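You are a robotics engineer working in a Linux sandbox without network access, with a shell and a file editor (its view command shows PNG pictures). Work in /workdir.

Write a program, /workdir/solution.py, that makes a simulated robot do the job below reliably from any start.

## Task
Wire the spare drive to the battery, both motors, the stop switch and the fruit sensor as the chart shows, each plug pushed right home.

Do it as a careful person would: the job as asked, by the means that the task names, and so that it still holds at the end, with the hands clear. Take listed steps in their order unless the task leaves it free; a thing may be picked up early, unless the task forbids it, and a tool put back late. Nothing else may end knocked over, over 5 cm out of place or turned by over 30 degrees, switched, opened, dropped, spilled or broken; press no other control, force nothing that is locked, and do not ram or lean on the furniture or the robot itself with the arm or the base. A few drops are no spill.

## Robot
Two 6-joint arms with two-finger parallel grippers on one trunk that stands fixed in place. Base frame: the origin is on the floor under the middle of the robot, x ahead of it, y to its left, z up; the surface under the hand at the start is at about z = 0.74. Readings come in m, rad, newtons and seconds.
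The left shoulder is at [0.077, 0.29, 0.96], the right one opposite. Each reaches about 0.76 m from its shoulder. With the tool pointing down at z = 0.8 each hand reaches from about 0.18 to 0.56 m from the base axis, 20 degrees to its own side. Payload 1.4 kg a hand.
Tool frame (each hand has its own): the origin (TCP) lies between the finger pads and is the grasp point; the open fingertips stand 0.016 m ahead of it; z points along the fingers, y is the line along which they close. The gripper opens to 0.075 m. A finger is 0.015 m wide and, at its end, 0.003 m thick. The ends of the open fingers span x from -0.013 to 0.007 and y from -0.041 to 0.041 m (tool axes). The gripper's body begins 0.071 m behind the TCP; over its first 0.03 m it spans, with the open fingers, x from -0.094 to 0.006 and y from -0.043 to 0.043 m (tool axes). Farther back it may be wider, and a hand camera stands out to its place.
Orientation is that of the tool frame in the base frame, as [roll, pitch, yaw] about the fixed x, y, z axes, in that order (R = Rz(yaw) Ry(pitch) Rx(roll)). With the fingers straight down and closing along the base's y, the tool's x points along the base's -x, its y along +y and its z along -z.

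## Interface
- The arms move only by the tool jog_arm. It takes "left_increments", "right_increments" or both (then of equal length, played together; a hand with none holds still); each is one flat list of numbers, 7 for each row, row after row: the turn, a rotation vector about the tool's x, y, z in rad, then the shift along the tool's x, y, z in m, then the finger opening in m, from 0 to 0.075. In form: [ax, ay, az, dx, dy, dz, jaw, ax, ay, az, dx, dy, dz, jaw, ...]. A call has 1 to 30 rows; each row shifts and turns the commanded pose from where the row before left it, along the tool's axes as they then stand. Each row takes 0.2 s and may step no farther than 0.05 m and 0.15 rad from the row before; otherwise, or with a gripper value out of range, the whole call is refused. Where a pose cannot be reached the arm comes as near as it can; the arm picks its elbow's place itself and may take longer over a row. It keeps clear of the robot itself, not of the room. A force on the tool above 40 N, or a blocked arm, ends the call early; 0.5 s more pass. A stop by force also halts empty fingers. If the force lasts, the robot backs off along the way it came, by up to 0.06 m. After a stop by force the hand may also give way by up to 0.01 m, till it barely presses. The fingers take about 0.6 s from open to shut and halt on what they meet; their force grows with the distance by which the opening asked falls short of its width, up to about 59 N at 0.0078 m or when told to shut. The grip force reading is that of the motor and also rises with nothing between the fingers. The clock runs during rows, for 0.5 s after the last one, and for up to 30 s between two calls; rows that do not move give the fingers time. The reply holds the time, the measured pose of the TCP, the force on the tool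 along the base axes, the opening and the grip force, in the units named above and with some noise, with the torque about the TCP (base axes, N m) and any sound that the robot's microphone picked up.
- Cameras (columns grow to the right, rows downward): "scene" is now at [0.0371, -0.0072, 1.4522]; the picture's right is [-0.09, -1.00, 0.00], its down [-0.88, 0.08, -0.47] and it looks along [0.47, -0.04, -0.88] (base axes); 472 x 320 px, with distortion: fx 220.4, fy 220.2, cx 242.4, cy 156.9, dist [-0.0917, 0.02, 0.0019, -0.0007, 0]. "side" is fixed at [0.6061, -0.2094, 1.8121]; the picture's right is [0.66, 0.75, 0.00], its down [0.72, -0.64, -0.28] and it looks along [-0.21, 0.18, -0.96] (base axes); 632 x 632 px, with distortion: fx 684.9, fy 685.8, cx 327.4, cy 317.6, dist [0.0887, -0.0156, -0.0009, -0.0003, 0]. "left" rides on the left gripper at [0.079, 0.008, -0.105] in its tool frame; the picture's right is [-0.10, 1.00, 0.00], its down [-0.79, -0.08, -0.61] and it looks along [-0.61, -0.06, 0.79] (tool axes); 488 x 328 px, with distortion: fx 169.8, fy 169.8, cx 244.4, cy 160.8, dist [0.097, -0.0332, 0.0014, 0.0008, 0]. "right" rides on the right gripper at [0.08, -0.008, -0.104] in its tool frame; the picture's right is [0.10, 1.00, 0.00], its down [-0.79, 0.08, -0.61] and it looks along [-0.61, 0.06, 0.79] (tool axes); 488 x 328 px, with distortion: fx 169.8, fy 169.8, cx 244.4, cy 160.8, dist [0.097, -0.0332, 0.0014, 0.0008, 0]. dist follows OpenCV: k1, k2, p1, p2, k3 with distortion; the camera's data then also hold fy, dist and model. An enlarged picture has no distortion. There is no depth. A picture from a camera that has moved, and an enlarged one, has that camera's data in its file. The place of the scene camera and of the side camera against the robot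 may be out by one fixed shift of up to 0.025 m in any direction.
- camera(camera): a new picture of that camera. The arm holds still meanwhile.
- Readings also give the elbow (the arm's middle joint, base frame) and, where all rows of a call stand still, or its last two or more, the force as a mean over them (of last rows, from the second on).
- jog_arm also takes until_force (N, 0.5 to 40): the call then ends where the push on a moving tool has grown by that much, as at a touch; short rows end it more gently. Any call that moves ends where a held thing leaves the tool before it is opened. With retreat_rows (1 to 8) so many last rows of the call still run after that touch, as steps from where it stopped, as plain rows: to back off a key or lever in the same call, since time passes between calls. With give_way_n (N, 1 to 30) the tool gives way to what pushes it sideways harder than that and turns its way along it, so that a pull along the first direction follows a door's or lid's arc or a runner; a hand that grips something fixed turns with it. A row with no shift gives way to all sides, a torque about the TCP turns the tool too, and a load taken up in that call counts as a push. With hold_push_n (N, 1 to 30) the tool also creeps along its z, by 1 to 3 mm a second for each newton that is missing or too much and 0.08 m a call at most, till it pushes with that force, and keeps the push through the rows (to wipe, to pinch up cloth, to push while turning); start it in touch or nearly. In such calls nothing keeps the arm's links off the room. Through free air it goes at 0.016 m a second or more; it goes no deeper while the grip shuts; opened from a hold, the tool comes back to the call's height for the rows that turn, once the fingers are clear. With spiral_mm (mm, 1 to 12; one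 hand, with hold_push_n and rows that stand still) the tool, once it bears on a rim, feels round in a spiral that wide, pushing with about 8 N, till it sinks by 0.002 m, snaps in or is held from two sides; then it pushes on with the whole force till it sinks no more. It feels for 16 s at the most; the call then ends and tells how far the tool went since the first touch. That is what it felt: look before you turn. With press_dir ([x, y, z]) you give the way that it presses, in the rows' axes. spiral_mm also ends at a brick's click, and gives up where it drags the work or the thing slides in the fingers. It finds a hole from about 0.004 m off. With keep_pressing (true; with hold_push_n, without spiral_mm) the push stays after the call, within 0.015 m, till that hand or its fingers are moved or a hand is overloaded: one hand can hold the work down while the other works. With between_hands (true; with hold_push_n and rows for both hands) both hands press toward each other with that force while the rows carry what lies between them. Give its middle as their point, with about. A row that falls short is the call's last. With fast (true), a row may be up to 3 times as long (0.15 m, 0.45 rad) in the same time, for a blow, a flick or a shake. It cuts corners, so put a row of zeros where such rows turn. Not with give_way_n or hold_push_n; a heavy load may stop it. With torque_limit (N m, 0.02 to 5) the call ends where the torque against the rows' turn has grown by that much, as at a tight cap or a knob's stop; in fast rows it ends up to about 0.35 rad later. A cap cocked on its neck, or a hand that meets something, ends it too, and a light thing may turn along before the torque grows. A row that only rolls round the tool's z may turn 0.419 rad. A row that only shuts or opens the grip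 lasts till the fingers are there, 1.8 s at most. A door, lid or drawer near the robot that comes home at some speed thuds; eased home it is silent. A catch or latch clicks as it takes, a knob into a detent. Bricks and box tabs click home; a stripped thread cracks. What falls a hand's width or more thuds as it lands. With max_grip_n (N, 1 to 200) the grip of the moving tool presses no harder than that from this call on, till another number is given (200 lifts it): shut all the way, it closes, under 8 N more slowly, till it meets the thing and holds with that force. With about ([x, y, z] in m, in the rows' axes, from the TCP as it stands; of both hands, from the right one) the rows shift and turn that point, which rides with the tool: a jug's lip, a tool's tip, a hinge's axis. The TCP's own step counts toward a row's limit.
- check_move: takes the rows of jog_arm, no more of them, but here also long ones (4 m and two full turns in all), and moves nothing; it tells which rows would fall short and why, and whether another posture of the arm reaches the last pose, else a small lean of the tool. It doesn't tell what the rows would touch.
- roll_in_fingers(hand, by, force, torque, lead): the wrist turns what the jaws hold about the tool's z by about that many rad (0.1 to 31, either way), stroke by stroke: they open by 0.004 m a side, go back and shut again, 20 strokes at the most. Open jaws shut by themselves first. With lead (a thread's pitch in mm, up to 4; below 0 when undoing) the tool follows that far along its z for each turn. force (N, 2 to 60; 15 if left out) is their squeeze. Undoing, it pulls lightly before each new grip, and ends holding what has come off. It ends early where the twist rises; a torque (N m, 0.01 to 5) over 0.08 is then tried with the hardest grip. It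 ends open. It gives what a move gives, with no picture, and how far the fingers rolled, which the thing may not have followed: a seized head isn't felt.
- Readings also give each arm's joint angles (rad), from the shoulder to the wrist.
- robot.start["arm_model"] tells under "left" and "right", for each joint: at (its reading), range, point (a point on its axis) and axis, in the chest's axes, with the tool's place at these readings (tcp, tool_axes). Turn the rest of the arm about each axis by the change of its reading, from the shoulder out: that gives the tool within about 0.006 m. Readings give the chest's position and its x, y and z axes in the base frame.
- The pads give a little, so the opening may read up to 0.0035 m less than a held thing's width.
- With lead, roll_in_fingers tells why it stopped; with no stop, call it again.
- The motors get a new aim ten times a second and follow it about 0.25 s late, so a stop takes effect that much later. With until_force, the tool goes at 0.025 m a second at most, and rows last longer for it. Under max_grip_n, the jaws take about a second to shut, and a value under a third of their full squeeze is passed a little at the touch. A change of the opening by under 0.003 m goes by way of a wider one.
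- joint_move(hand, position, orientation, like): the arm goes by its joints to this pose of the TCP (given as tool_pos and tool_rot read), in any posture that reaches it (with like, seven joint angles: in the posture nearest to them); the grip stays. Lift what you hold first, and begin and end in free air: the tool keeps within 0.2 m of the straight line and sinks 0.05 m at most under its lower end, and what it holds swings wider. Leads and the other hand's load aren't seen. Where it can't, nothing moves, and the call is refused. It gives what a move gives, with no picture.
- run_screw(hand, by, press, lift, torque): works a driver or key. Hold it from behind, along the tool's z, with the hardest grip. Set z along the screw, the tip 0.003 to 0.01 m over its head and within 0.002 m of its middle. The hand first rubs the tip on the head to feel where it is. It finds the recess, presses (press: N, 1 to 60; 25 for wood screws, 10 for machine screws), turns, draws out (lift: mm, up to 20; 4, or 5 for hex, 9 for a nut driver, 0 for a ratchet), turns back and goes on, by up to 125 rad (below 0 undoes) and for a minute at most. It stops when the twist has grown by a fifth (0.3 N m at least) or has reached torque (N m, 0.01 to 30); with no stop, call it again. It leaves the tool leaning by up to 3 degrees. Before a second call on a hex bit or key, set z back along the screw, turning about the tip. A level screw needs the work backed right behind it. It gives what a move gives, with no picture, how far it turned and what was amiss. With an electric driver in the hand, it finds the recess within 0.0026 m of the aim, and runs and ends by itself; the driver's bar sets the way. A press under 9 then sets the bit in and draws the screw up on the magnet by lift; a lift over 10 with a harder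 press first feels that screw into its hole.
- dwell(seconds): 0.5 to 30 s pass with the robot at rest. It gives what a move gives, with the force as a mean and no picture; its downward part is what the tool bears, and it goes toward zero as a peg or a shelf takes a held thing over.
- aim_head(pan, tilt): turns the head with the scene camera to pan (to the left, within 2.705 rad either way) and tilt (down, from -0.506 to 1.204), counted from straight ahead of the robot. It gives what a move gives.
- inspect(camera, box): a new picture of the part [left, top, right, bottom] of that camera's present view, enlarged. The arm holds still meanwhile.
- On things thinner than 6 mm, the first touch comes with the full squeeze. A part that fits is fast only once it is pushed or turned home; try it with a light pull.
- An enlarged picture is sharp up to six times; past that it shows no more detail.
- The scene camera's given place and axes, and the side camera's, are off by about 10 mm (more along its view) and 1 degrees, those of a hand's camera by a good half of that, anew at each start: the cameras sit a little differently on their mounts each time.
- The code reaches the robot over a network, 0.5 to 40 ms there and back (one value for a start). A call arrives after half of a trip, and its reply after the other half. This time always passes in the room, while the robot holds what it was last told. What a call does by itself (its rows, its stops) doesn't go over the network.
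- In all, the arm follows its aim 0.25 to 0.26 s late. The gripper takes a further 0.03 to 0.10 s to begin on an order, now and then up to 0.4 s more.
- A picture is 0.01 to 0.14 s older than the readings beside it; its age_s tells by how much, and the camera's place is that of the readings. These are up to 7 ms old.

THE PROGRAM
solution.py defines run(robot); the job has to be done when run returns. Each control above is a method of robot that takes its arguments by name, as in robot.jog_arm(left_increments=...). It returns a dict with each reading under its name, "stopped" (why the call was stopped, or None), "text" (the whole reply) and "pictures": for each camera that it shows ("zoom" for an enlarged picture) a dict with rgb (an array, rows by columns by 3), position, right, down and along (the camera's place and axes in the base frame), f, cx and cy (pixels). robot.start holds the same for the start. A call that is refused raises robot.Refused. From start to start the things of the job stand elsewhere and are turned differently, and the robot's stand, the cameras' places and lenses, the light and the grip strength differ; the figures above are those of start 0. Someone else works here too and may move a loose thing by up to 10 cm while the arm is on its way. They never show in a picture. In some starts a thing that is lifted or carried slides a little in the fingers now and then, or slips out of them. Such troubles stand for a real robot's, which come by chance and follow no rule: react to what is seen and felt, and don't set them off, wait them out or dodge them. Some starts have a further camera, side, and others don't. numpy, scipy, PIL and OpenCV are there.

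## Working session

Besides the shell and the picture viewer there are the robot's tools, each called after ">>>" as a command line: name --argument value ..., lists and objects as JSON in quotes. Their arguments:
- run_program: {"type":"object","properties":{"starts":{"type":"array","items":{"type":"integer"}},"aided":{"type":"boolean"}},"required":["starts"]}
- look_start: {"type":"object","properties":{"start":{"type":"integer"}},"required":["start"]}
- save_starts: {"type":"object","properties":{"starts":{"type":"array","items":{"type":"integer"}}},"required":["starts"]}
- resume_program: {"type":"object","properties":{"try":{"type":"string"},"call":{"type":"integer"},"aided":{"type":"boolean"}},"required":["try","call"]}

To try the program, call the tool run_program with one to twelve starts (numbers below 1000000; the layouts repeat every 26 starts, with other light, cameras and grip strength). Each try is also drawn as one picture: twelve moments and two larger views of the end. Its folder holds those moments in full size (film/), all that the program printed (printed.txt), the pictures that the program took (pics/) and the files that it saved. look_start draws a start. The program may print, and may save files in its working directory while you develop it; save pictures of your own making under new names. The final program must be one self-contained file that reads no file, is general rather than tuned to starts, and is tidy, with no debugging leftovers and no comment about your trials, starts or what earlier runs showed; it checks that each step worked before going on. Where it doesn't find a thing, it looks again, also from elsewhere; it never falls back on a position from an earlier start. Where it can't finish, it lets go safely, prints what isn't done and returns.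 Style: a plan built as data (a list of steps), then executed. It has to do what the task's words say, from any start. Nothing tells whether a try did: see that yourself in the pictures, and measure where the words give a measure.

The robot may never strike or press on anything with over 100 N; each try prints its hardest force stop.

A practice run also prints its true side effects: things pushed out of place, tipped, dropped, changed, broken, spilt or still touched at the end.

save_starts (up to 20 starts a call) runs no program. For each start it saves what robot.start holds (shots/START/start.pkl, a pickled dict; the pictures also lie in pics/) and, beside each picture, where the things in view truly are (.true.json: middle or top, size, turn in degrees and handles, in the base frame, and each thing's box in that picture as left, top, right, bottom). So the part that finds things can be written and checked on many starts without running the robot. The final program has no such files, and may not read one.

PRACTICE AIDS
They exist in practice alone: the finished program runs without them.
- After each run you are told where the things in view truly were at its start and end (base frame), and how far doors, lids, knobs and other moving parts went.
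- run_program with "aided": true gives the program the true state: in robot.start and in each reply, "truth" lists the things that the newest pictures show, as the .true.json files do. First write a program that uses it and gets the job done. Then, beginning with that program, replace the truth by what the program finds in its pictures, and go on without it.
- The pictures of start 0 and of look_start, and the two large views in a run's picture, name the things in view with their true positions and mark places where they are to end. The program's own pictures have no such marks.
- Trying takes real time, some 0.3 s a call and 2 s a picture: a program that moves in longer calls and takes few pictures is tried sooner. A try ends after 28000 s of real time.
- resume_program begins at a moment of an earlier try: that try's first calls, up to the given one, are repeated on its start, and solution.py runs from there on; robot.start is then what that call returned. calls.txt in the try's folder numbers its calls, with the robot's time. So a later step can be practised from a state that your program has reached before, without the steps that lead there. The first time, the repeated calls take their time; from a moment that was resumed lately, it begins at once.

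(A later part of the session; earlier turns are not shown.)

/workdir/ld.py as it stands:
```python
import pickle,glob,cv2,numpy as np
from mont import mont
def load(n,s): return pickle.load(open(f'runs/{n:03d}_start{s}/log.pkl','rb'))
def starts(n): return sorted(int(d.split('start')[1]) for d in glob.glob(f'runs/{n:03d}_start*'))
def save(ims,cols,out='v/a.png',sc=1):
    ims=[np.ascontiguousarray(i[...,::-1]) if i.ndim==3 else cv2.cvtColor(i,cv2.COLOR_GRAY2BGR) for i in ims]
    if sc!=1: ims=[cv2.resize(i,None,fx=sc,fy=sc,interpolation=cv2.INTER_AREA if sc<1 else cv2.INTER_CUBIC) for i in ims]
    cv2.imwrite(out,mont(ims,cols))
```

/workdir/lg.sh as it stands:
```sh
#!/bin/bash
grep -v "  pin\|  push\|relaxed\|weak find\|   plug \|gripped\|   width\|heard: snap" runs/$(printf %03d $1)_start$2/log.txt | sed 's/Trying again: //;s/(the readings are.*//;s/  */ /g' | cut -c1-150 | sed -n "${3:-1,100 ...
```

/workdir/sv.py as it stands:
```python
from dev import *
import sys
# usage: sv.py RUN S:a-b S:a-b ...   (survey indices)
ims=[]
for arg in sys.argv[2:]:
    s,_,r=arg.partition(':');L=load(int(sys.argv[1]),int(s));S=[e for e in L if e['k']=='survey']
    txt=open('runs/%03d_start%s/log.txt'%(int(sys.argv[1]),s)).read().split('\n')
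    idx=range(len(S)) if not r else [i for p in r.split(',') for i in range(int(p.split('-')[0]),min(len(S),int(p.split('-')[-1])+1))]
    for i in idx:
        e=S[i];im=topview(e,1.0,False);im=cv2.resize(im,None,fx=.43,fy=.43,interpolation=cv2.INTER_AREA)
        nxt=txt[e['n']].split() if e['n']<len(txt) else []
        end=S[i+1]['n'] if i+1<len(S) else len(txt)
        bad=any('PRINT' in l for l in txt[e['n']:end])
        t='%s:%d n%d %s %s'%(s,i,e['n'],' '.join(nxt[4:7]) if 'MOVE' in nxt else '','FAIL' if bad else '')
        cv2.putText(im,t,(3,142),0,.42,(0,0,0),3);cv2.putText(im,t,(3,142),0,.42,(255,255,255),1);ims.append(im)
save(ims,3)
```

>>> run_program --starts '[0,1,2,3,4,5,6,7]'

```text
start 0: the program ran to its end; ended at 850 s after 626 calls; force stops 0; side effects: none; picture: runs/022_start0/film.png
truly, at the start (base frame, m): red lead middle [0.282, 0.125, 0.743]; red plug middle [0.293, 0.357, 0.748], turned 135.0 degrees; red plug middle [0.271, -0.108, 0.748], turned 51.0 degrees; blue lead middle [0.432, -0.202, 0.743]; blue plug middle [0.451, 0.03, 0.748], turned 39.0 degrees; blue plug middle [0.414, -0.434, 0.748], turned 119.0 degrees; yellow lead middle [0.285, -0.085, 0.743]; yellow plug middle [0.304, 0.147, 0.748], turned 105.0 degrees; yellow plug middle [0.266, -0.317, 0.748], turned 143.0 degrees; white lead middle [0.363, -0.215, 0.743]; white plug middle [0.366, 0.018, 0.748], turned 82.0 degrees; white plug middle [0.36, -0.448, 0.748], turned 51.0 degrees; green lead middle [0.422, 0.232, 0.743]; green plug middle [0.439, 0.465, 0.748], turned 60.0 degrees; green plug middle [0.404, 0.0, 0.748], turned 64.0 degrees
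truly, at the end (base frame, m): red lead middle [0.358, 0.21, 0.758]; red plug middle [0.469, 0.32, 0.78], turned -90.0 degrees; red plug middle [0.47, 0.1, 0.78], turned -10.0 degrees; blue lead middle [0.351, 0.118, 0.761]; blue plug middle [0.47, 0.05, 0.78], turned 122.0 degrees; blue plug middle [0.469, 0.198, 0.781], turned 89.0 degrees; yellow lead middle [0.354, -0.098, 0.76]; yellow plug middle [0.469, -0.001, 0.78], turned 90.0 degrees; yellow plug middle [0.469, -0.199, 0.78], turned -88.0 degrees; white lead middle [0.36, -0.171, 0.763]; white plug middle [0.469, -0.295, 0.781], turned 90.0 degrees; white plug middle [0.47, -0.05, 0.78], turned 56.0 degrees; green lead middle [0.367, -0.243, 0.77]; green plug middle [0.469, -0.385, 0.781], turned -90.0 degrees; green plug middle [0.469, -0.101, 0.78], turned 102.0 degrees
moves yyyRRBBgYYgWWGG cpu 38 calls 626 ['All ten plugs are home.']

start 1: the program ran to its end; ended at 1219 s after 986 calls; force stops 1, the hardest at 40 N; side effects: none; picture: runs/022_start1/film.png
truly, at the start (base frame, m): red lead middle [0.313, 0.052, 0.743]; red plug middle [0.365, 0.278, 0.748], turned 89.0 degrees; red plug middle [0.261, -0.175, 0.748], turned 48.0 degrees; blue lead middle [0.363, -0.195, 0.743]; blue plug middle [0.374, 0.038, 0.748], turned 41.0 degrees; blue plug middle [0.352, -0.427, 0.748], turned 121.0 degrees; yellow lead middle [0.28, -0.224, 0.743]; yellow plug middle [0.289, 0.008, 0.748], turned 86.0 degrees; yellow plug middle [0.271, -0.457, 0.748], turned 110.0 degrees; white lead middle [0.372, -0.277, 0.743]; white plug middle [0.38, -0.044, 0.748], turned 80.0 degrees; white plug middle [0.363, -0.51, 0.748], turned 49.0 degrees; green lead middle [0.415,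 0.084, 0.743]; green plug middle [0.418, 0.316, 0.748], turned 64.0 degrees; green plug middle [0.413, -0.149, 0.748], turned 68.0 degrees
truly, at the end (base frame, m): red lead middle [0.33, 0.104, 0.755]; red plug middle [0.468, 0.219, 0.78], turned 121.0 degrees; red plug middle [0.415, 0.019, 0.748], turned -150.0 degrees; blue lead middle [0.349, 0.03, 0.765]; blue plug middle [0.469, 0.099, 0.78], turned 64.0 degrees; blue plug middle [0.469, -0.049, 0.78], turned -93.0 degrees; yellow lead middle [0.354, -0.193, 0.76]; yellow plug middle [0.469, -0.101, 0.78], turned -92.0 degrees; yellow plug middle [0.469, -0.298, 0.78], turned -91.0 degrees; white lead middle [0.358, -0.272, 0.764]; white plug middle [0.469, -0.394, 0.781], turned 88.0 degrees; white plug middle [0.469, -0.151, 0.78], turned -53.0 degrees; green lead middle [0.346, -0.347, 0.755]; green plug middle [0.469, -0.201, 0.78], turned -134.0 degrees; green plug middle [0.376, -0.558, 0.748], turned -149.0 degrees
moves yyRRgRRRybBBBYYWWwG cpu 59 calls 986 ['Trying again: stopped in row 5 (left hand): t', 'Trying again: stopped in row 5 (left hand): t', 'red plug does not enter the POWER port.', 'Trying again: stopped in row 3 (left hand): t', 'Not done: the wiring is unfinished, as dev li']

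start 2: the program ran to its end; ended at 817 s after 690 calls; force stops 0; side effects: none; picture: runs/022_start2/film.png
truly, at the start (base frame, m): red lead middle [0.311, 0.096, 0.743]; red plug middle [0.347, 0.326, 0.748], turned 129.0 degrees; red plug middle [0.274, -0.134, 0.748], turned 45.0 degrees; blue lead middle [0.432, -0.252, 0.743]; blue plug middle [0.428, -0.019, 0.748], turned 44.0 degrees; blue plug middle [0.436, -0.484, 0.748], turned 125.0 degrees; yellow lead middle [0.3, -0.283, 0.743]; yellow plug middle [0.3, -0.05, 0.748], turned 110.0 degrees; yellow plug middle [0.301, -0.515, 0.748], turned 147.0 degrees; white lead middle [0.367, -0.308, 0.743]; white plug middle [0.37, -0.075, 0.748], turned 81.0 degrees; white plug middle [0.363, -0.541, 0.748], turned 50.0 degrees; green lead middle [0.426, 0.071, 0.743]; green plug middle [0.449, 0.303, 0.748], turned 59.0 degrees; green plug middle [0.403, -0.16, 0.748], turned 63.0 degrees; wiring chart middle [0.728, -0.176, 0.873], turned -91.0 degrees
truly, at the end (base frame, m): red lead middle [0.358, 0.112, 0.757]; red plug middle [0.469, 0.22, 0.78], turned 160.0 degrees; red plug middle [0.469, 0.0, 0.779], turned 145.0 degrees; blue lead middle [0.351, 0.025, 0.76]; blue plug middle [0.47, -0.05, 0.78], turned 102.0 degrees; blue plug middle [0.469, 0.099, 0.78], turned 86.0 degrees; yellow lead middle [0.357, -0.211, 0.76]; yellow plug middle [0.469, -0.298, 0.78], turned 91.0 degrees; yellow plug middle [0.469, -0.101, 0.78], turned 107.0 degrees; white lead middle [0.359, -0.271, 0.763]; white plug middle [0.469, -0.395, 0.78], turned 90.0 degrees; white plug middle [0.469, -0.151, 0.78], turned 78.0 degrees; green lead middle [0.366, -0.341, 0.763]; green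 plug middle [0.469, -0.201, 0.78], turned -90.0 degrees; green plug middle [0.469, -0.483, 0.78], turned -94.0 degrees
moves RRbBBgYYWWGGG cpu 38 calls 690 ['green plug does not enter the SENSOR port.', 'All ten plugs are home.']

start 3: the program ran to its end; ended at 1251 s after 1019 calls; force stops 0; side effects: none; picture: runs/022_start3/film.png
truly, at the start (base frame, m): red lead middle [0.402, 0.097, 0.743]; red plug middle [0.459, 0.323, 0.748], turned 145.0 degrees; red plug middle [0.339, -0.127, 0.748], turned 97.0 degrees; blue lead middle [0.451, -0.298, 0.743]; blue plug middle [0.452, -0.066, 0.748], turned 43.0 degrees; blue plug middle [0.451, -0.531, 0.748], turned 124.0 degrees; yellow lead middle [0.316, -0.228, 0.743]; yellow plug middle [0.326, 0.005, 0.748], turned 106.0 degrees; yellow plug middle [0.307, -0.46, 0.748], turned 142.0 degrees; white lead middle [0.415, -0.232, 0.743]; white plug middle [0.424, 0.001, 0.748], turned 94.0 degrees; white plug middle [0.407, -0.465, 0.748], turned 87.0 degrees; green lead middle [0.401, 0.033, 0.744]; green plug middle [0.393, 0.266, 0.748], turned 41.0 degrees; green plug middle [0.402, -0.2, 0.748], turned 120.0 degrees; wiring chart middle [0.697, -0.206, 0.873], turned -94.0 degrees
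truly, at the end (base frame, m): red lead middle [0.357, 0.111, 0.761]; red plug middle [0.47, 0.0, 0.78], turned 95.0 degrees; red plug middle [0.469, 0.221, 0.78], turned 87.0 degrees; blue lead middle [0.351, 0.025, 0.76]; blue plug middle [0.469, -0.05, 0.78], turned 100.0 degrees; blue plug middle [0.469, 0.099, 0.78], turned 86.0 degrees; yellow lead middle [0.354, -0.197, 0.758]; yellow plug middle [0.469, -0.1, 0.78], turned 85.0 degrees; yellow plug middle [0.469, -0.298, 0.779], turned -90.0 degrees; white lead middle [0.359, -0.273, 0.761]; white plug middle [0.469, -0.395, 0.78], turned 89.0 degrees; white plug middle [0.469, -0.15, 0.78], turned -103.0 degrees; green lead middle [0.299, -0.38, 0.746]; green plug middle [0.378, -0.237, 0.751], turned 26.0 degrees; green plug middle [0.354, -0.583, 0.748], turned 20.0 degrees
moves gRRbBBYYgWWGGGGGGG cpu 49 calls 1019 ['Trying again: stopped in row 5 (right hand): ', 'green plug does not enter the SENSOR port.', 'Trying again: stopped in row 5 (right hand): ', 'Trying again: stopped in row 5 (right hand): ', 'Trying again: stopped in row 5 (right hand): ', 'Trying again: stopped in row 5 (right hand): ', 'Not done: the wiring is unfinished, as dev li']

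start 4: the program ran to its end; ended at 1037 s after 853 calls; force stops 0; side effects: none; picture: runs/022_start4/film.png
truly, at the start (base frame, m): red lead middle [0.358, -0.034, 0.743]; red plug middle [0.398, 0.195, 0.748], turned 128.0 degrees; red plug middle [0.317, -0.263, 0.748], turned 44.0 degrees; blue lead middle [0.43, -0.154, 0.743]; blue plug middle [0.424, 0.078, 0.748], turned 45.0 degrees; blue plug middle [0.436, -0.387, 0.748], turned 125.0 degrees; yellow lead middle [0.348, -0.334, 0.743]; yellow plug middle [0.369, -0.102, 0.748], turned 104.0 degrees; yellow plug middle [0.326, -0.565, 0.748], turned 142.0 degrees; white lead middle [0.5, -0.27, 0.743]; white plug middle [0.497, -0.037, 0.748], turned 83.0 degrees; white plug middle [0.502, -0.502, 0.748], turned 52.0 degrees; green lead middle [0.511, 0.122, 0.743]; green plug middle [0.511, 0.355, 0.748], turned 64.0 degrees; green plug middle [0.51, -0.111, 0.748], turned 68.0 degrees
truly, at the end (base frame, m): red lead middle [0.41, 0.086, 0.767]; red plug middle [0.519, -0.001, 0.78], turned 94.0 degrees; red plug middle [0.519, 0.22, 0.78], turned 91.0 degrees; blue lead middle [0.407, -0.009, 0.768]; blue plug middle [0.519, -0.05, 0.78], turned -89.0 degrees; blue plug middle [0.518, 0.097, 0.781], turned -88.0 degrees; yellow lead middle [0.404, -0.202, 0.759]; yellow plug middle [0.519, -0.101, 0.78], turned -120.0 degrees; yellow plug middle [0.519, -0.298, 0.78], turned -90.0 degrees; white lead middle [0.412, -0.273, 0.758]; white plug middle [0.519, -0.151, 0.78], turned -79.0 degrees; white plug middle [0.519, -0.395, 0.78], turned -90.0 degrees; green lead middle [0.417, -0.341, 0.761]; green plug middle [0.519, -0.201, 0.78], turned -110.0 degrees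; green plug middle [0.519, -0.484, 0.78], turned -94.0 degrees
moves RRBBBBgggYYWWGGRB cpu 50 calls 853 ['blue plug sits askew in the fingers.', 'blue plug does not enter the X port.', 'fingers did not shut on the green plug alone.', 'All ten plugs are home.']

start 5: the program ran to its end; ended at 897 s after 658 calls; force stops 1, the hardest at 40 N; side effects: none; picture: runs/022_start5/film.png
truly, at the start (base frame, m): red lead middle [0.348, 0.158, 0.743]; red plug middle [0.363, 0.39, 0.748], turned 134.0 degrees; red plug middle [0.332, -0.074, 0.748], turned 50.0 degrees; blue lead middle [0.496, -0.166, 0.743]; blue plug middle [0.485, 0.066, 0.748], turned 46.0 degrees; blue plug middle [0.507, -0.399, 0.748], turned 127.0 degrees; yellow lead middle [0.354, -0.166, 0.743]; yellow plug middle [0.369, 0.067, 0.748], turned 106.0 degrees; yellow plug middle [0.34, -0.398, 0.748], turned 144.0 degrees; white lead middle [0.429, -0.198, 0.743]; white plug middle [0.428, 0.035, 0.748], turned 82.0 degrees; white plug middle [0.428, -0.43, 0.748], turned 51.0 degrees; green lead middle [0.515, 0.208, 0.743]; green plug middle [0.534, 0.438, 0.748], turned 49.0 degrees; green plug middle [0.509, -0.025, 0.748], turned 62.0 degrees
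truly, at the end (base frame, m): red lead middle [0.408, 0.208, 0.758]; red plug middle [0.519, 0.32, 0.78], turned -90.0 degrees; red plug middle [0.519, 0.101, 0.78], turned -131.0 degrees; blue lead middle [0.4, 0.119, 0.76]; blue plug middle [0.519, 0.051, 0.78], turned 71.0 degrees; blue plug middle [0.519, 0.198, 0.78], turned 89.0 degrees; yellow lead middle [0.405, -0.1, 0.758]; yellow plug middle [0.519, 0.0, 0.78], turned 104.0 degrees; yellow plug middle [0.519, -0.199, 0.78], turned 104.0 degrees; white lead middle [0.409, -0.175, 0.762]; white plug middle [0.519, -0.295, 0.781], turned 90.0 degrees; white plug middle [0.519, -0.051, 0.78], turned 99.0 degrees; green lead middle [0.418, -0.241, 0.768]; green plug middle [0.519, -0.385, 0.781], turned 173.0 degrees; green plug middle [0.519, -0.101, 0.78], turned -87.0 degrees
moves RRByBBgggYYWWGGG cpu 40 calls 658 ['left arm is held back.', 'left arm is held back.', 'Trying again: stopped in row 1 (right hand): ', 'All ten plugs are home.']

start 6: the program ran to its end; ended at 640 s after 481 calls; force stops 0; side effects: green lead a on the floor; green lead b on the floor; picture: runs/022_start6/film.png
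truly, at the start (base frame, m): red lead middle [0.487, 0.014, 0.744]; red plug middle [0.473, 0.246, 0.748], turned -126.0 degrees; red plug middle [0.499, -0.216, 0.748], turned -91.0 degrees; blue lead middle [0.48, -0.214, 0.744]; blue plug middle [0.452, 0.015, 0.75], turned 8.0 degrees; blue plug middle [0.477, -0.447, 0.748], turned 164.0 degrees; yellow lead middle [0.367, -0.191, 0.743]; yellow plug middle [0.36, 0.041, 0.748], turned 111.0 degrees; yellow plug middle [0.374, -0.424, 0.748], turned 149.0 degrees; white lead middle [0.422, -0.274, 0.743]; white plug middle [0.415, -0.041, 0.748], turned 84.0 degrees; white plug middle [0.428, -0.507, 0.748], turned 53.0 degrees; green lead middle [0.49, 0.131, 0.743]; green plug middle [0.512, 0.359, 0.748], turned -104.0 degrees; green plug middle [0.456, -0.097, 0.748], turned 86.0 degrees
truly, at the end (base frame, m): red lead middle [0.409, 0.167, 0.758]; red plug middle [0.519, 0.27, 0.78], turned 157.0 degrees; red plug middle [0.519, 0.051, 0.78], turned 122.0 degrees; blue lead middle [0.401, 0.076, 0.76]; blue plug middle [0.519, 0.001, 0.78], turned -146.0 degrees; blue plug middle [0.519, 0.149, 0.78], turned 86.0 degrees; yellow lead middle [0.404, -0.147, 0.76]; yellow plug middle [0.519, -0.248, 0.781], turned 90.0 degrees; yellow plug middle [0.519, -0.05, 0.78], turned 69.0 degrees; white lead middle [0.409, -0.223, 0.764]; white plug middle [0.519, -0.345, 0.781], turned 89.0 degrees; white plug middle [0.519, -0.101, 0.78], turned 72.0 degrees; green lead middle [0.428, -0.512, 0.006]; green plug middle [0.292, -0.541, 0.008], turned 72.0 degrees; green plug middle [0.349, -0.518, 0.008], turned 153.0 degrees
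moves bbRRBBgYYWW cpu 33 calls 481 ['Not done: no plug is home in the SENSOR port,']

start 7: the program ran to its end; ended at 759 s after 593 calls; force stops 0; side effects: none; picture: runs/022_start7/film.png
truly, at the start (base frame, m): red lead middle [0.341, 0.178, 0.743]; red plug middle [0.361, 0.41, 0.748], turned 78.0 degrees; red plug middle [0.334, -0.055, 0.748], turned 101.0 degrees; blue lead middle [0.499, -0.144, 0.743]; blue plug middle [0.486, 0.088, 0.748], turned 46.0 degrees; blue plug middle [0.512, -0.376, 0.748], turned 127.0 degrees; yellow lead middle [0.362, -0.082, 0.743]; yellow plug middle [0.363, 0.151, 0.748], turned 90.0 degrees; yellow plug middle [0.365, -0.315, 0.748], turned 106.0 degrees; white lead middle [0.403, -0.154, 0.743]; white plug middle [0.435, 0.076, 0.748], turned 72.0 degrees; white plug middle [0.382, -0.386, 0.748], turned 79.0 degrees; green lead middle [0.427, 0.141, 0.743]; green plug middle [0.467, 0.37, 0.748], turned -59.0 degrees; green plug middle [0.39, -0.087, 0.748], turned -121.0 degrees
truly, at the end (base frame, m): red lead middle [0.408, 0.268, 0.758]; red plug middle [0.52, 0.37, 0.78], turned 160.0 degrees; red plug middle [0.519, 0.151, 0.78], turned -96.0 degrees; blue lead middle [0.335, 0.214, 0.713]; blue plug middle [0.278, 0.196, 0.532], turned 47.0 degrees; blue plug middle [0.519, 0.248, 0.781], turned 90.0 degrees; yellow lead middle [0.404, -0.046, 0.758]; yellow plug middle [0.519, 0.05, 0.779], turned -71.0 degrees; yellow plug middle [0.519, -0.149, 0.78], turned -87.0 degrees; white lead middle [0.414, -0.121, 0.759]; white plug middle [0.52, 0.0, 0.78], turned -125.0 degrees; white plug middle [0.52, -0.245, 0.78], turned 19.0 degrees; green lead middle [0.418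, -0.193, 0.763]; green plug middle [0.519, -0.335, 0.781], turned 174.0 degrees; green plug middle [0.519, -0.051, 0.78], turned -86.0 degrees
moves RRBBgggYYWWGGb cpu 36 calls 593 ['Not done: no plug is home in the X port.']
```

```bash
cd /workdir; for s in 1 3; do echo == $s; ./lg.sh 22 $s | grep -v "aloft\|^. cal" | cut -c1-170; done; python sv.py 22 6 7
```

```text
== 1
2 survey t=93 cpu=13 [] 10 
3 MOVE call 89 lay_down right yellow [ -4 -3 90 -196 109 8] cov [] grasp 0.0 -> None [ -90 -170 -480] [-125 108 -170 -10]
10 survey t=136 cpu=15 [] 10 
11 MOVE call 113 lay_down right yellow [ 14 9 76 -204 -30 9] cov [] grasp 0.0 -> None [ -90 -170 -440] [-125 -30 -170 10]
19 survey t=189 cpu=17 [] 10 
20 MOVE call 146 insert left red [ -3 -10 -100 -224 -75 8] cov [] grasp 0.0 -> POWER port [ -90 -150 80] [-125 378 -130 500]
39 TEXT stopped in row 5 (left hand): the arm was blocked; the commanded pose is now the measured one
40 PRINT stopped in row 5 (left hand): the arm was blocked; the commanded pose is now the measured one.
43 survey t=258 cpu=20 [] {'POWER port'} 10 
44 MOVE call 195 insert left red [ 1 -5 -75 -147 80 8] cov [] grasp 0.0 -> POWER port [ -75 -150 100] [-125 482 -130 500]
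60 NO ENTRY
93 TEXT stopped in row 5 (left hand): the arm was blocked; the commanded pose is now the measured one
94 PRINT stopped in row 5 (left hand): the arm was blocked; the commanded pose is now the measured one.
97 survey t=365 cpu=24 [] {'POWER port'} 10 
98 MOVE call 290 lay_down right green [ 5 -11 -92 -71 -49 8] cov [] grasp 1.5 -> None [ -90 -200 -520] [-125 416 -200 -50]
107 survey t=418 cpu=26 [] {'POWER port'} 10 
108 MOVE call 323 insert left red [ 0 -12 -48 -162 66 8] cov [] grasp 0.0 -> POWER port [ -90 -160 100] [-125 424 -130 500]
132 NO ENTRY
169 NO ENTRY
180 NO ENTRY
181 PRINT the red plug does not enter the POWER port.
184 survey t=567 cpu=31 [] {'POWER port'} 10 
185 MOVE call 462 insert left red [ 0 -6 -63 -163 95 8] cov [] grasp 0.0 -> POWER port [ -90 -100 120] [-125 440 -130 500]
203 NO ENTRY
220 NO ENTRY
243 survey t=666 cpu=36 [1.5] 9 
244 MOVE call 555 insert left red [ 0 -10 64 -148 444 8] cov [] grasp 0.0 -> battery [ 60 -120 320] None
262 survey t=709 cpu=38 [1.0, 0.0] 8 
263 MOVE call 592 lay_down right yellow [ -8 -4 -93 -169 -446 8] cov [] grasp 0.8 -> None [ -60 -160 -440] [-125 -8 -170 30]
273 survey t=752 cpu=41 [1.6, 0.1] 8 
274 MOVE call 617 lay_down left blue [ -8 -9 96 -141 156 8] cov [-30 -28 -26] grasp 3.5 -> None [ 90 -170 500] [-125 156 -180 50]
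280 TEXT heard: pop
285 survey t=795 cpu=42 [0.4] {'POWER port'} 9 
286 MOVE call 642 insert left blue [ 8 -9 -51 -190 75 8] cov [] grasp 0.0 -> X port [ -75 -140 80] [-125 84 -130 460]
290 TEXT stopped in row 3 (left hand): the force on the tool passed its limit at 40 N 
291 PRINT stopped in row 3 (left hand): the force on the tool passed its limit at 40 N 
297 survey t=819 cpu=44 [0.4] {'POWER port', 'X port'} 9 
298 MOVE call 661 insert left blue [ 6 -13 -51 -189 75 8] cov [] grasp 0.8 -> X port [ -75 -140 80] [-125 82 -130 460]
319 survey t=884 cpu=46 [0.3, 0.7] {'POWER port'} 8 
320 MOVE call 707 insert left blue [ -4 -8 45 -141 336 8] cov [] grasp 0.0 -> X motor [ 60 -120 200] None
341 survey t=927 cpu=48 [0.6, 0.2, 0.6] {'POWER port'} 7 
342 MOVE call 746 insert right yellow [ -2 1 90 -156 20 8] cov [] grasp 0.0 -> Y port [ 90 -130 0] [-125 -436 -160 -380]
365 survey t=979 cpu=50 [0.6, 0.4, 0.4, 0.7] {'POWER port'} 6 
366 MOVE call 784 insert right yellow [ 2 4 -82 -178 -356 8] cov [] grasp 0.0 -> Y motor [ -75 -140 -180] None
389 survey t=1024 cpu=52 [0.4, 0.4, -0.6, 0.4, 0.7] {'POWER port'} 5 
390 MOVE call 824 insert right white [ -2 -4 -93 -121 -411 7] cov [] grasp 0.0 -> STOP port [ 90 -130 -60] [-125 -282 -130 -460]
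415 survey t=1078 cpu=53 [-0.0, 0.5, 0.4, -0.4, 0.5, 0.7] {'POWER port'} 4 
416 MOVE call 866 insert right white [ -5 -1 -77 -139 -431 7] cov [] grasp 0.0 -> stop switch [ -90 -120 -300] None
450 survey t=1128 cpu=55 [0.1, 0.4, 0.4, -0.4, 0.5, 0.7, 6.1] {'POWER port'} 3 
451 MOVE call 912 press_home right white [ 0 0 0 -21 -295 40] cov [] grasp 0.0 -> stop switch None None
471 survey t=1158 cpu=57 [0.1, 0.6, 0.4, -0.4, 0.5, 0.6, -0.5] {'POWER port'} 3 
472 MOVE call 939 insert right green [ -6 -7 104 -233 -50 8] cov [] grasp 0.0 -> SENSOR port [ 75 -100 -120] [-125 -512 -130 -520]
501 survey t=1219 cpu=59 [-0.1, 0.1, 0.6, 0.4, -0.3, 0.5, 0.7, -0.4] {'POWER port'} 2 
502 PRINT Not done: the wiring is unfinished, as dev limit.
== 3
2 survey t=93 cpu=14 [] 10 
3 MOVE call 89 lay_down right green [ -7 -10 91 -91 366 8] cov [] grasp 1.2 -> None [ -90 -140 -480] [-125 -100 -100 -10]
10 survey t=142 cpu=15 [] 10 
11 MOVE call 117 insert left red [ 1 6 75 -26 424 8] cov [] grasp 0.8 -> POWER port [ -90 -110 100] [-125 -26 -130 500]
29 survey t=200 cpu=17 [-0.5] 9 
30 MOVE call 157 insert left red [ 6 -8 66 -148 462 8] cov [] grasp 0.0 -> battery [ 60 -120 320] None
48 survey t=237 cpu=19 [-0.5, 0.6] 8 
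49 MOVE call 190 lay_down left blue [-10 -4 88 -32 34 8] cov [] grasp 4.9 -> None [ 90 -170 500] [-125 -432 -100 50]
58 survey t=291 cpu=20 [-0.5, 0.6] 8 
59 MOVE call 222 insert left blue [ -9 -12 86 -177 503 8] cov [] grasp 0.0 -> X port [ -60 -110 160] [-125 58 -130 460]
79 survey t=355 cpu=22 [-0.5, -0.7, 0.6] 7 
80 MOVE call 267 insert left blue [ -8 -10 76 -146 427 8] cov [] grasp 0.0 -> X motor [ 60 -120 200] None
100 survey t=400 cpu=24 [-0.4, 0.3, -0.6, 0.6] 6 
101 MOVE call 305 insert right yellow [ 0 4 89 -159 105 8] cov [] grasp 0.0 -> Y port [ 75 -150 40] [-125 -362 -100 -420]
123 survey t=456 cpu=26 [-0.4, 0.4, -0.6, 0.2, 0.6] 5 
124 MOVE call 346 insert right yellow [ -3 6 -80 -113 -383 8] cov [] grasp 0.0 -> Y motor [ -90 -110 -220] None
146 survey t=506 cpu=28 [-0.4, 0.4, -0.6, -0.4, 0.2, 0.6] 4 
147 MOVE call 389 lay_down right green [ 7 -10 -89 -140 -477 8] cov [] grasp 0.0 -> None [ -90 -170 -460] [-125 -276 -170 10]
161 survey t=549 cpu=29 [-0.4, 0.4, -0.6, -0.4, 0.2, 0.6] 4 
162 MOVE call 413 insert right white [ -8 -1 -95 -77 -366 8] cov [] grasp 0.8 -> STOP port [ 75 -120 -60] [-125 -566 -130 -460]
190 survey t=605 cpu=31 [-0.4, 0.0, 0.4, -0.6, -0.3, 0.3, 0.6] 3 
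191 MOVE call 455 insert right white [ -11 1 -85 -146 -439 8] cov [] grasp 0.0 -> stop switch [ -90 -120 -300] None
219 survey t=650 cpu=33 [-0.4, 0.1, 0.4, -0.6, -0.2, 0.3, 0.6, -0.5] 2 
220 MOVE call 493 insert right green [ -10 2 -55 -188 -472 7] cov [14] grasp 0.0 -> SENSOR port [ 90 -110 -140] [-125 -344 -130 -520]
226 PRINT the right arm is held back.
237 survey t=691 cpu=35 [-0.4, 0.1, 0.4, -0.6, -0.2, 0.3, 0.6, -0.5] {'SENSOR port'} 2 
238 MOVE call 527 insert right green [ -11 2 -50 -194 -454 8] cov [14] grasp 0.8 -> SENSOR port [ 90 -110 -140] [-125 -354 -130 -520]
257 TEXT stopped in row 5 (right hand): the arm was blocked; the commanded pose is now the measured one
258 PRINT stopped in row 5 (right hand): the arm was blocked; the commanded pose is now the measured one.
269 survey t=762 cpu=37 [-0.4, 0.2, 0.4, -0.6, 0.7, 0.3, 0.6, -0.1] {'SENSOR port'} 2 
270 MOVE call 581 insert right green [ -11 1 -29 -143 -497 7] cov [] grasp 0.0 -> SENSOR port [ 60 -130 -60] [-125 -130 -130 -520]
294 NO ENTRY
311 NO ENTRY
327 NO ENTRY
343 NO ENTRY
344 PRINT the green plug does not enter the SENSOR port.
355 survey t=910 cpu=40 [-0.4, 0.3, 0.4, -0.6, 0.7, 0.5, 0.6, 0.0] {'SENSOR port'} 2 
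356 MOVE call 728 insert right green [ 3 -5 -66 -152 -502 7] cov [14] grasp 0.0 -> SENSOR port [ 90 -110 -140] [-125 -54 -110 -500]
380 NO ENTRY
392 TEXT stopped in row 5 (right hand): the arm was blocked; the commanded pose is now the measured one
393 PRINT stopped in row 5 (right hand): the arm was blocked; the commanded pose is now the measured one.
404 survey t=996 cpu=43 [-0.4, 0.3, 0.4, -0.6, 0.7, 0.4, 0.6, 0.1] {'SENSOR port'} 2 
405 MOVE call 800 insert right green [ -10 -4 51 -108 -140 8] cov [] grasp 0.0 -> SENSOR port [ 45 -120 -120] [-125 -418 -130 -520]
429 NO ENTRY
441 TEXT stopped in row 5 (right hand): the arm was blocked; the commanded pose is now the measured one
442 PRINT stopped in row 5 (right hand): the arm was blocked; the commanded pose is now the measured one.
453 survey t=1083 cpu=45 [-0.4, 0.3, 0.4, -0.6, 0.7, 0.5, 0.6, 0.1] {'SENSOR port'} 2 
454 MOVE call 878 insert right green [ -10 -2 50 -117 -122 8] cov [] grasp 0.0 -> SENSOR port [ 45 -140 -60] [-125 -460 -130 -520]
475 TEXT stopped in row 5 (right hand): the arm was blocked; the commanded pose is now the measured one
476 PRINT stopped in row 5 (right hand): the arm was blocked; the commanded pose is now the measured one.
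487 survey t=1156 cpu=47 [-0.4, 0.4, 0.4, -0.5, 0.7, 0.5, 0.6, 0.1] {'SENSOR port'} 2 
488 MOVE call 936 insert right green [ -9 -3 52 -130 -65 8] cov [] grasp 0.0 -> SENSOR port [ 90 -110 -140] [-125 -468 -150 -520]
512 NO ENTRY
526 TEXT stopped in row 5 (right hand): the arm was blocked; the commanded pose is now the measured one
527 PRINT stopped in row 5 (right hand): the arm was blocked; the commanded pose is now the measured one.
539 survey t=1250 cpu=49 [-0.4, 0.5, 0.4, -0.6, 0.7, 0.6, 0.6, 0.3] {'SENSOR port'} 2 
540 PRINT Not done: the wiring is unfinished, as dev limit.
```

View /workdir/v/a.png

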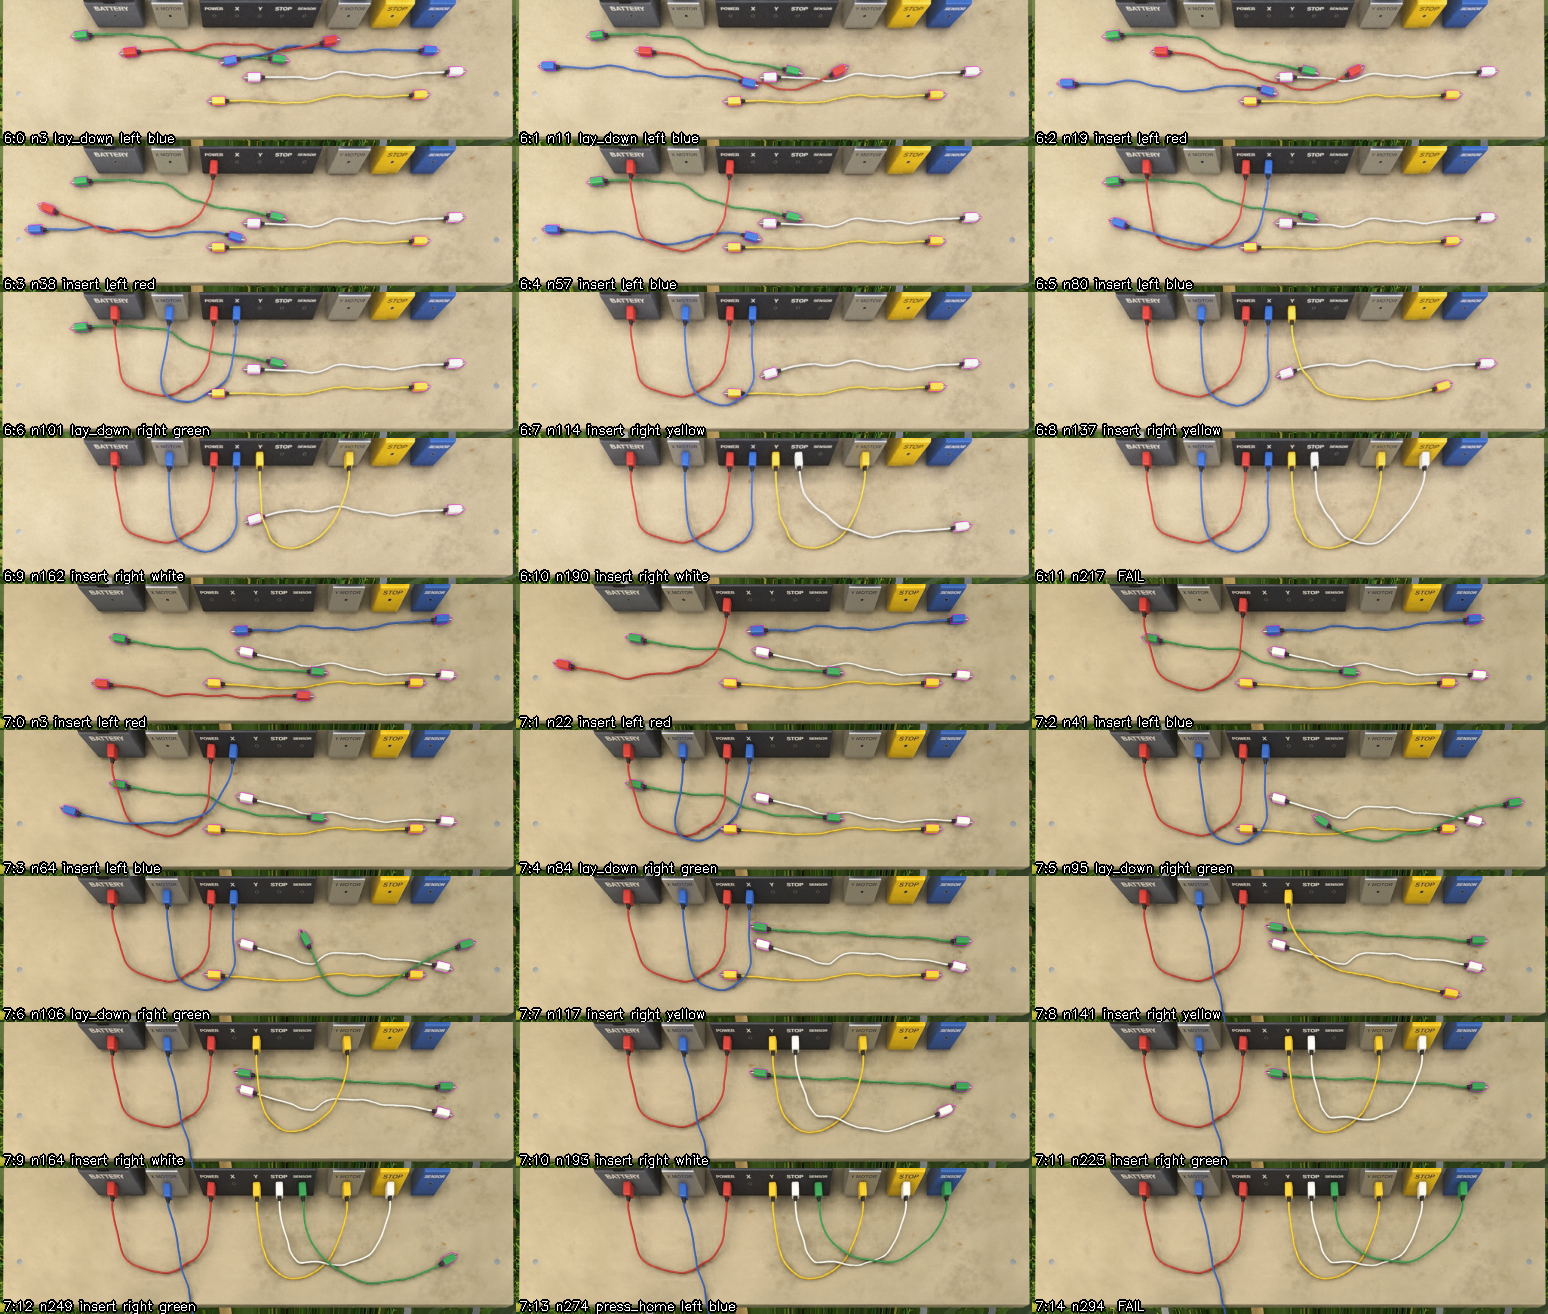

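```bash
cd /workdir && ./lg.sh 22 6 | awk '$1>=100 && $1<115'; ./lg.sh 22 7 | awk '$1>=84 && $1<142'; cat > snaps.py <<'E'
from dev import *
import sys
ims=[]
for arg in sys.argv[2:]:
    s,_,r=arg.partition(':');L=[e for e in load(int(sys.argv[1]),int(s)) if e['k']=='snap']
    a,b=map(int,r.split('-')) if r else (0,9999)
    for e in L:
        if a<=e['n']<=b:
            im=cv2.imdecode(e['jpg'],1)[...,::-1].copy();cv2.putText(im,'%s n%d'%(s,e['n']),(3,15),0,.5,(255,255,255),1);ims.append(im)
save(ims,3)
E
python snaps.py 22 6:100-115 7:84-142 0:0-20
```

```text
100 survey t=392 cpu=25 [0.5, 0.6, -0.1, -0.7] 6 
101 MOVE call 301 lay_down right green [ 4 -11 -105 -105 -42 8] cov [] grasp 2.5 -> None [ -90 -200 -520] [-125 -40 -200 -50]
107 aloft F [ 1.5 -0.3 1.3]
108 TEXT heard: thud, thud
113 survey t=434 cpu=26 [0.5, 0.5, -0.1, -0.7] 4 MISSING
114 MOVE call 325 insert right yellow [ 3 4 -88 -160 -374 8] cov [] grasp 0.0 -> Y port [ 90 -140 -60] [-125 -36 -150 -440]
84 MOVE call 250 lay_down right green [ 7 -9 -97 -145 -137 8] cov [] grasp 2.5 -> None [ -90 -110 -520] [-125 -18 -80 -50]
90 aloft F [-2.9 -1.9 -4. ]
94 survey t=335 cpu=19 [0.4, -0.2, 0.4, -0.6] 6 
95 MOVE call 273 lay_down right green [ -5 -10 59 -153 -75 8] cov [] grasp 0.0 -> None [ -90 -100 -480] [-125 -520 -80 -30]
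101 aloft F [-2.5 -2.7 -3.9]
105 survey t=379 cpu=21 [0.4, -0.2, 0.4, -0.6] 6 
106 MOVE call 296 lay_down right green [ -8 -7 29 -88 -110 8] cov [] grasp 0.0 -> None [ -90 -90 -440] [-125 -480 -80 -10]
112 aloft F [-3.1 -3.3 -3.8]
116 survey t=423 cpu=22 [0.4, -0.2, 0.5, -0.7] 6 
117 MOVE call 320 insert right yellow [ 5 0 89 -171 101 8] cov [] grasp 0.0 -> Y port [ 75 -140 -20] [-125 102 -200 -420]
123 TEXT heard: pop, thud
124 aloft F [ 0. 0.6 -2.5]
140 survey t=492 cpu=24 [0.5, 2.8, -0.7, -0.6] {'X port'} 5 MISSING
141 MOVE call 369 insert right yellow [ -7 -1 -104 -213 -372 8] cov [] grasp 0.8 -> Y motor [ -60 -150 -200] None
```

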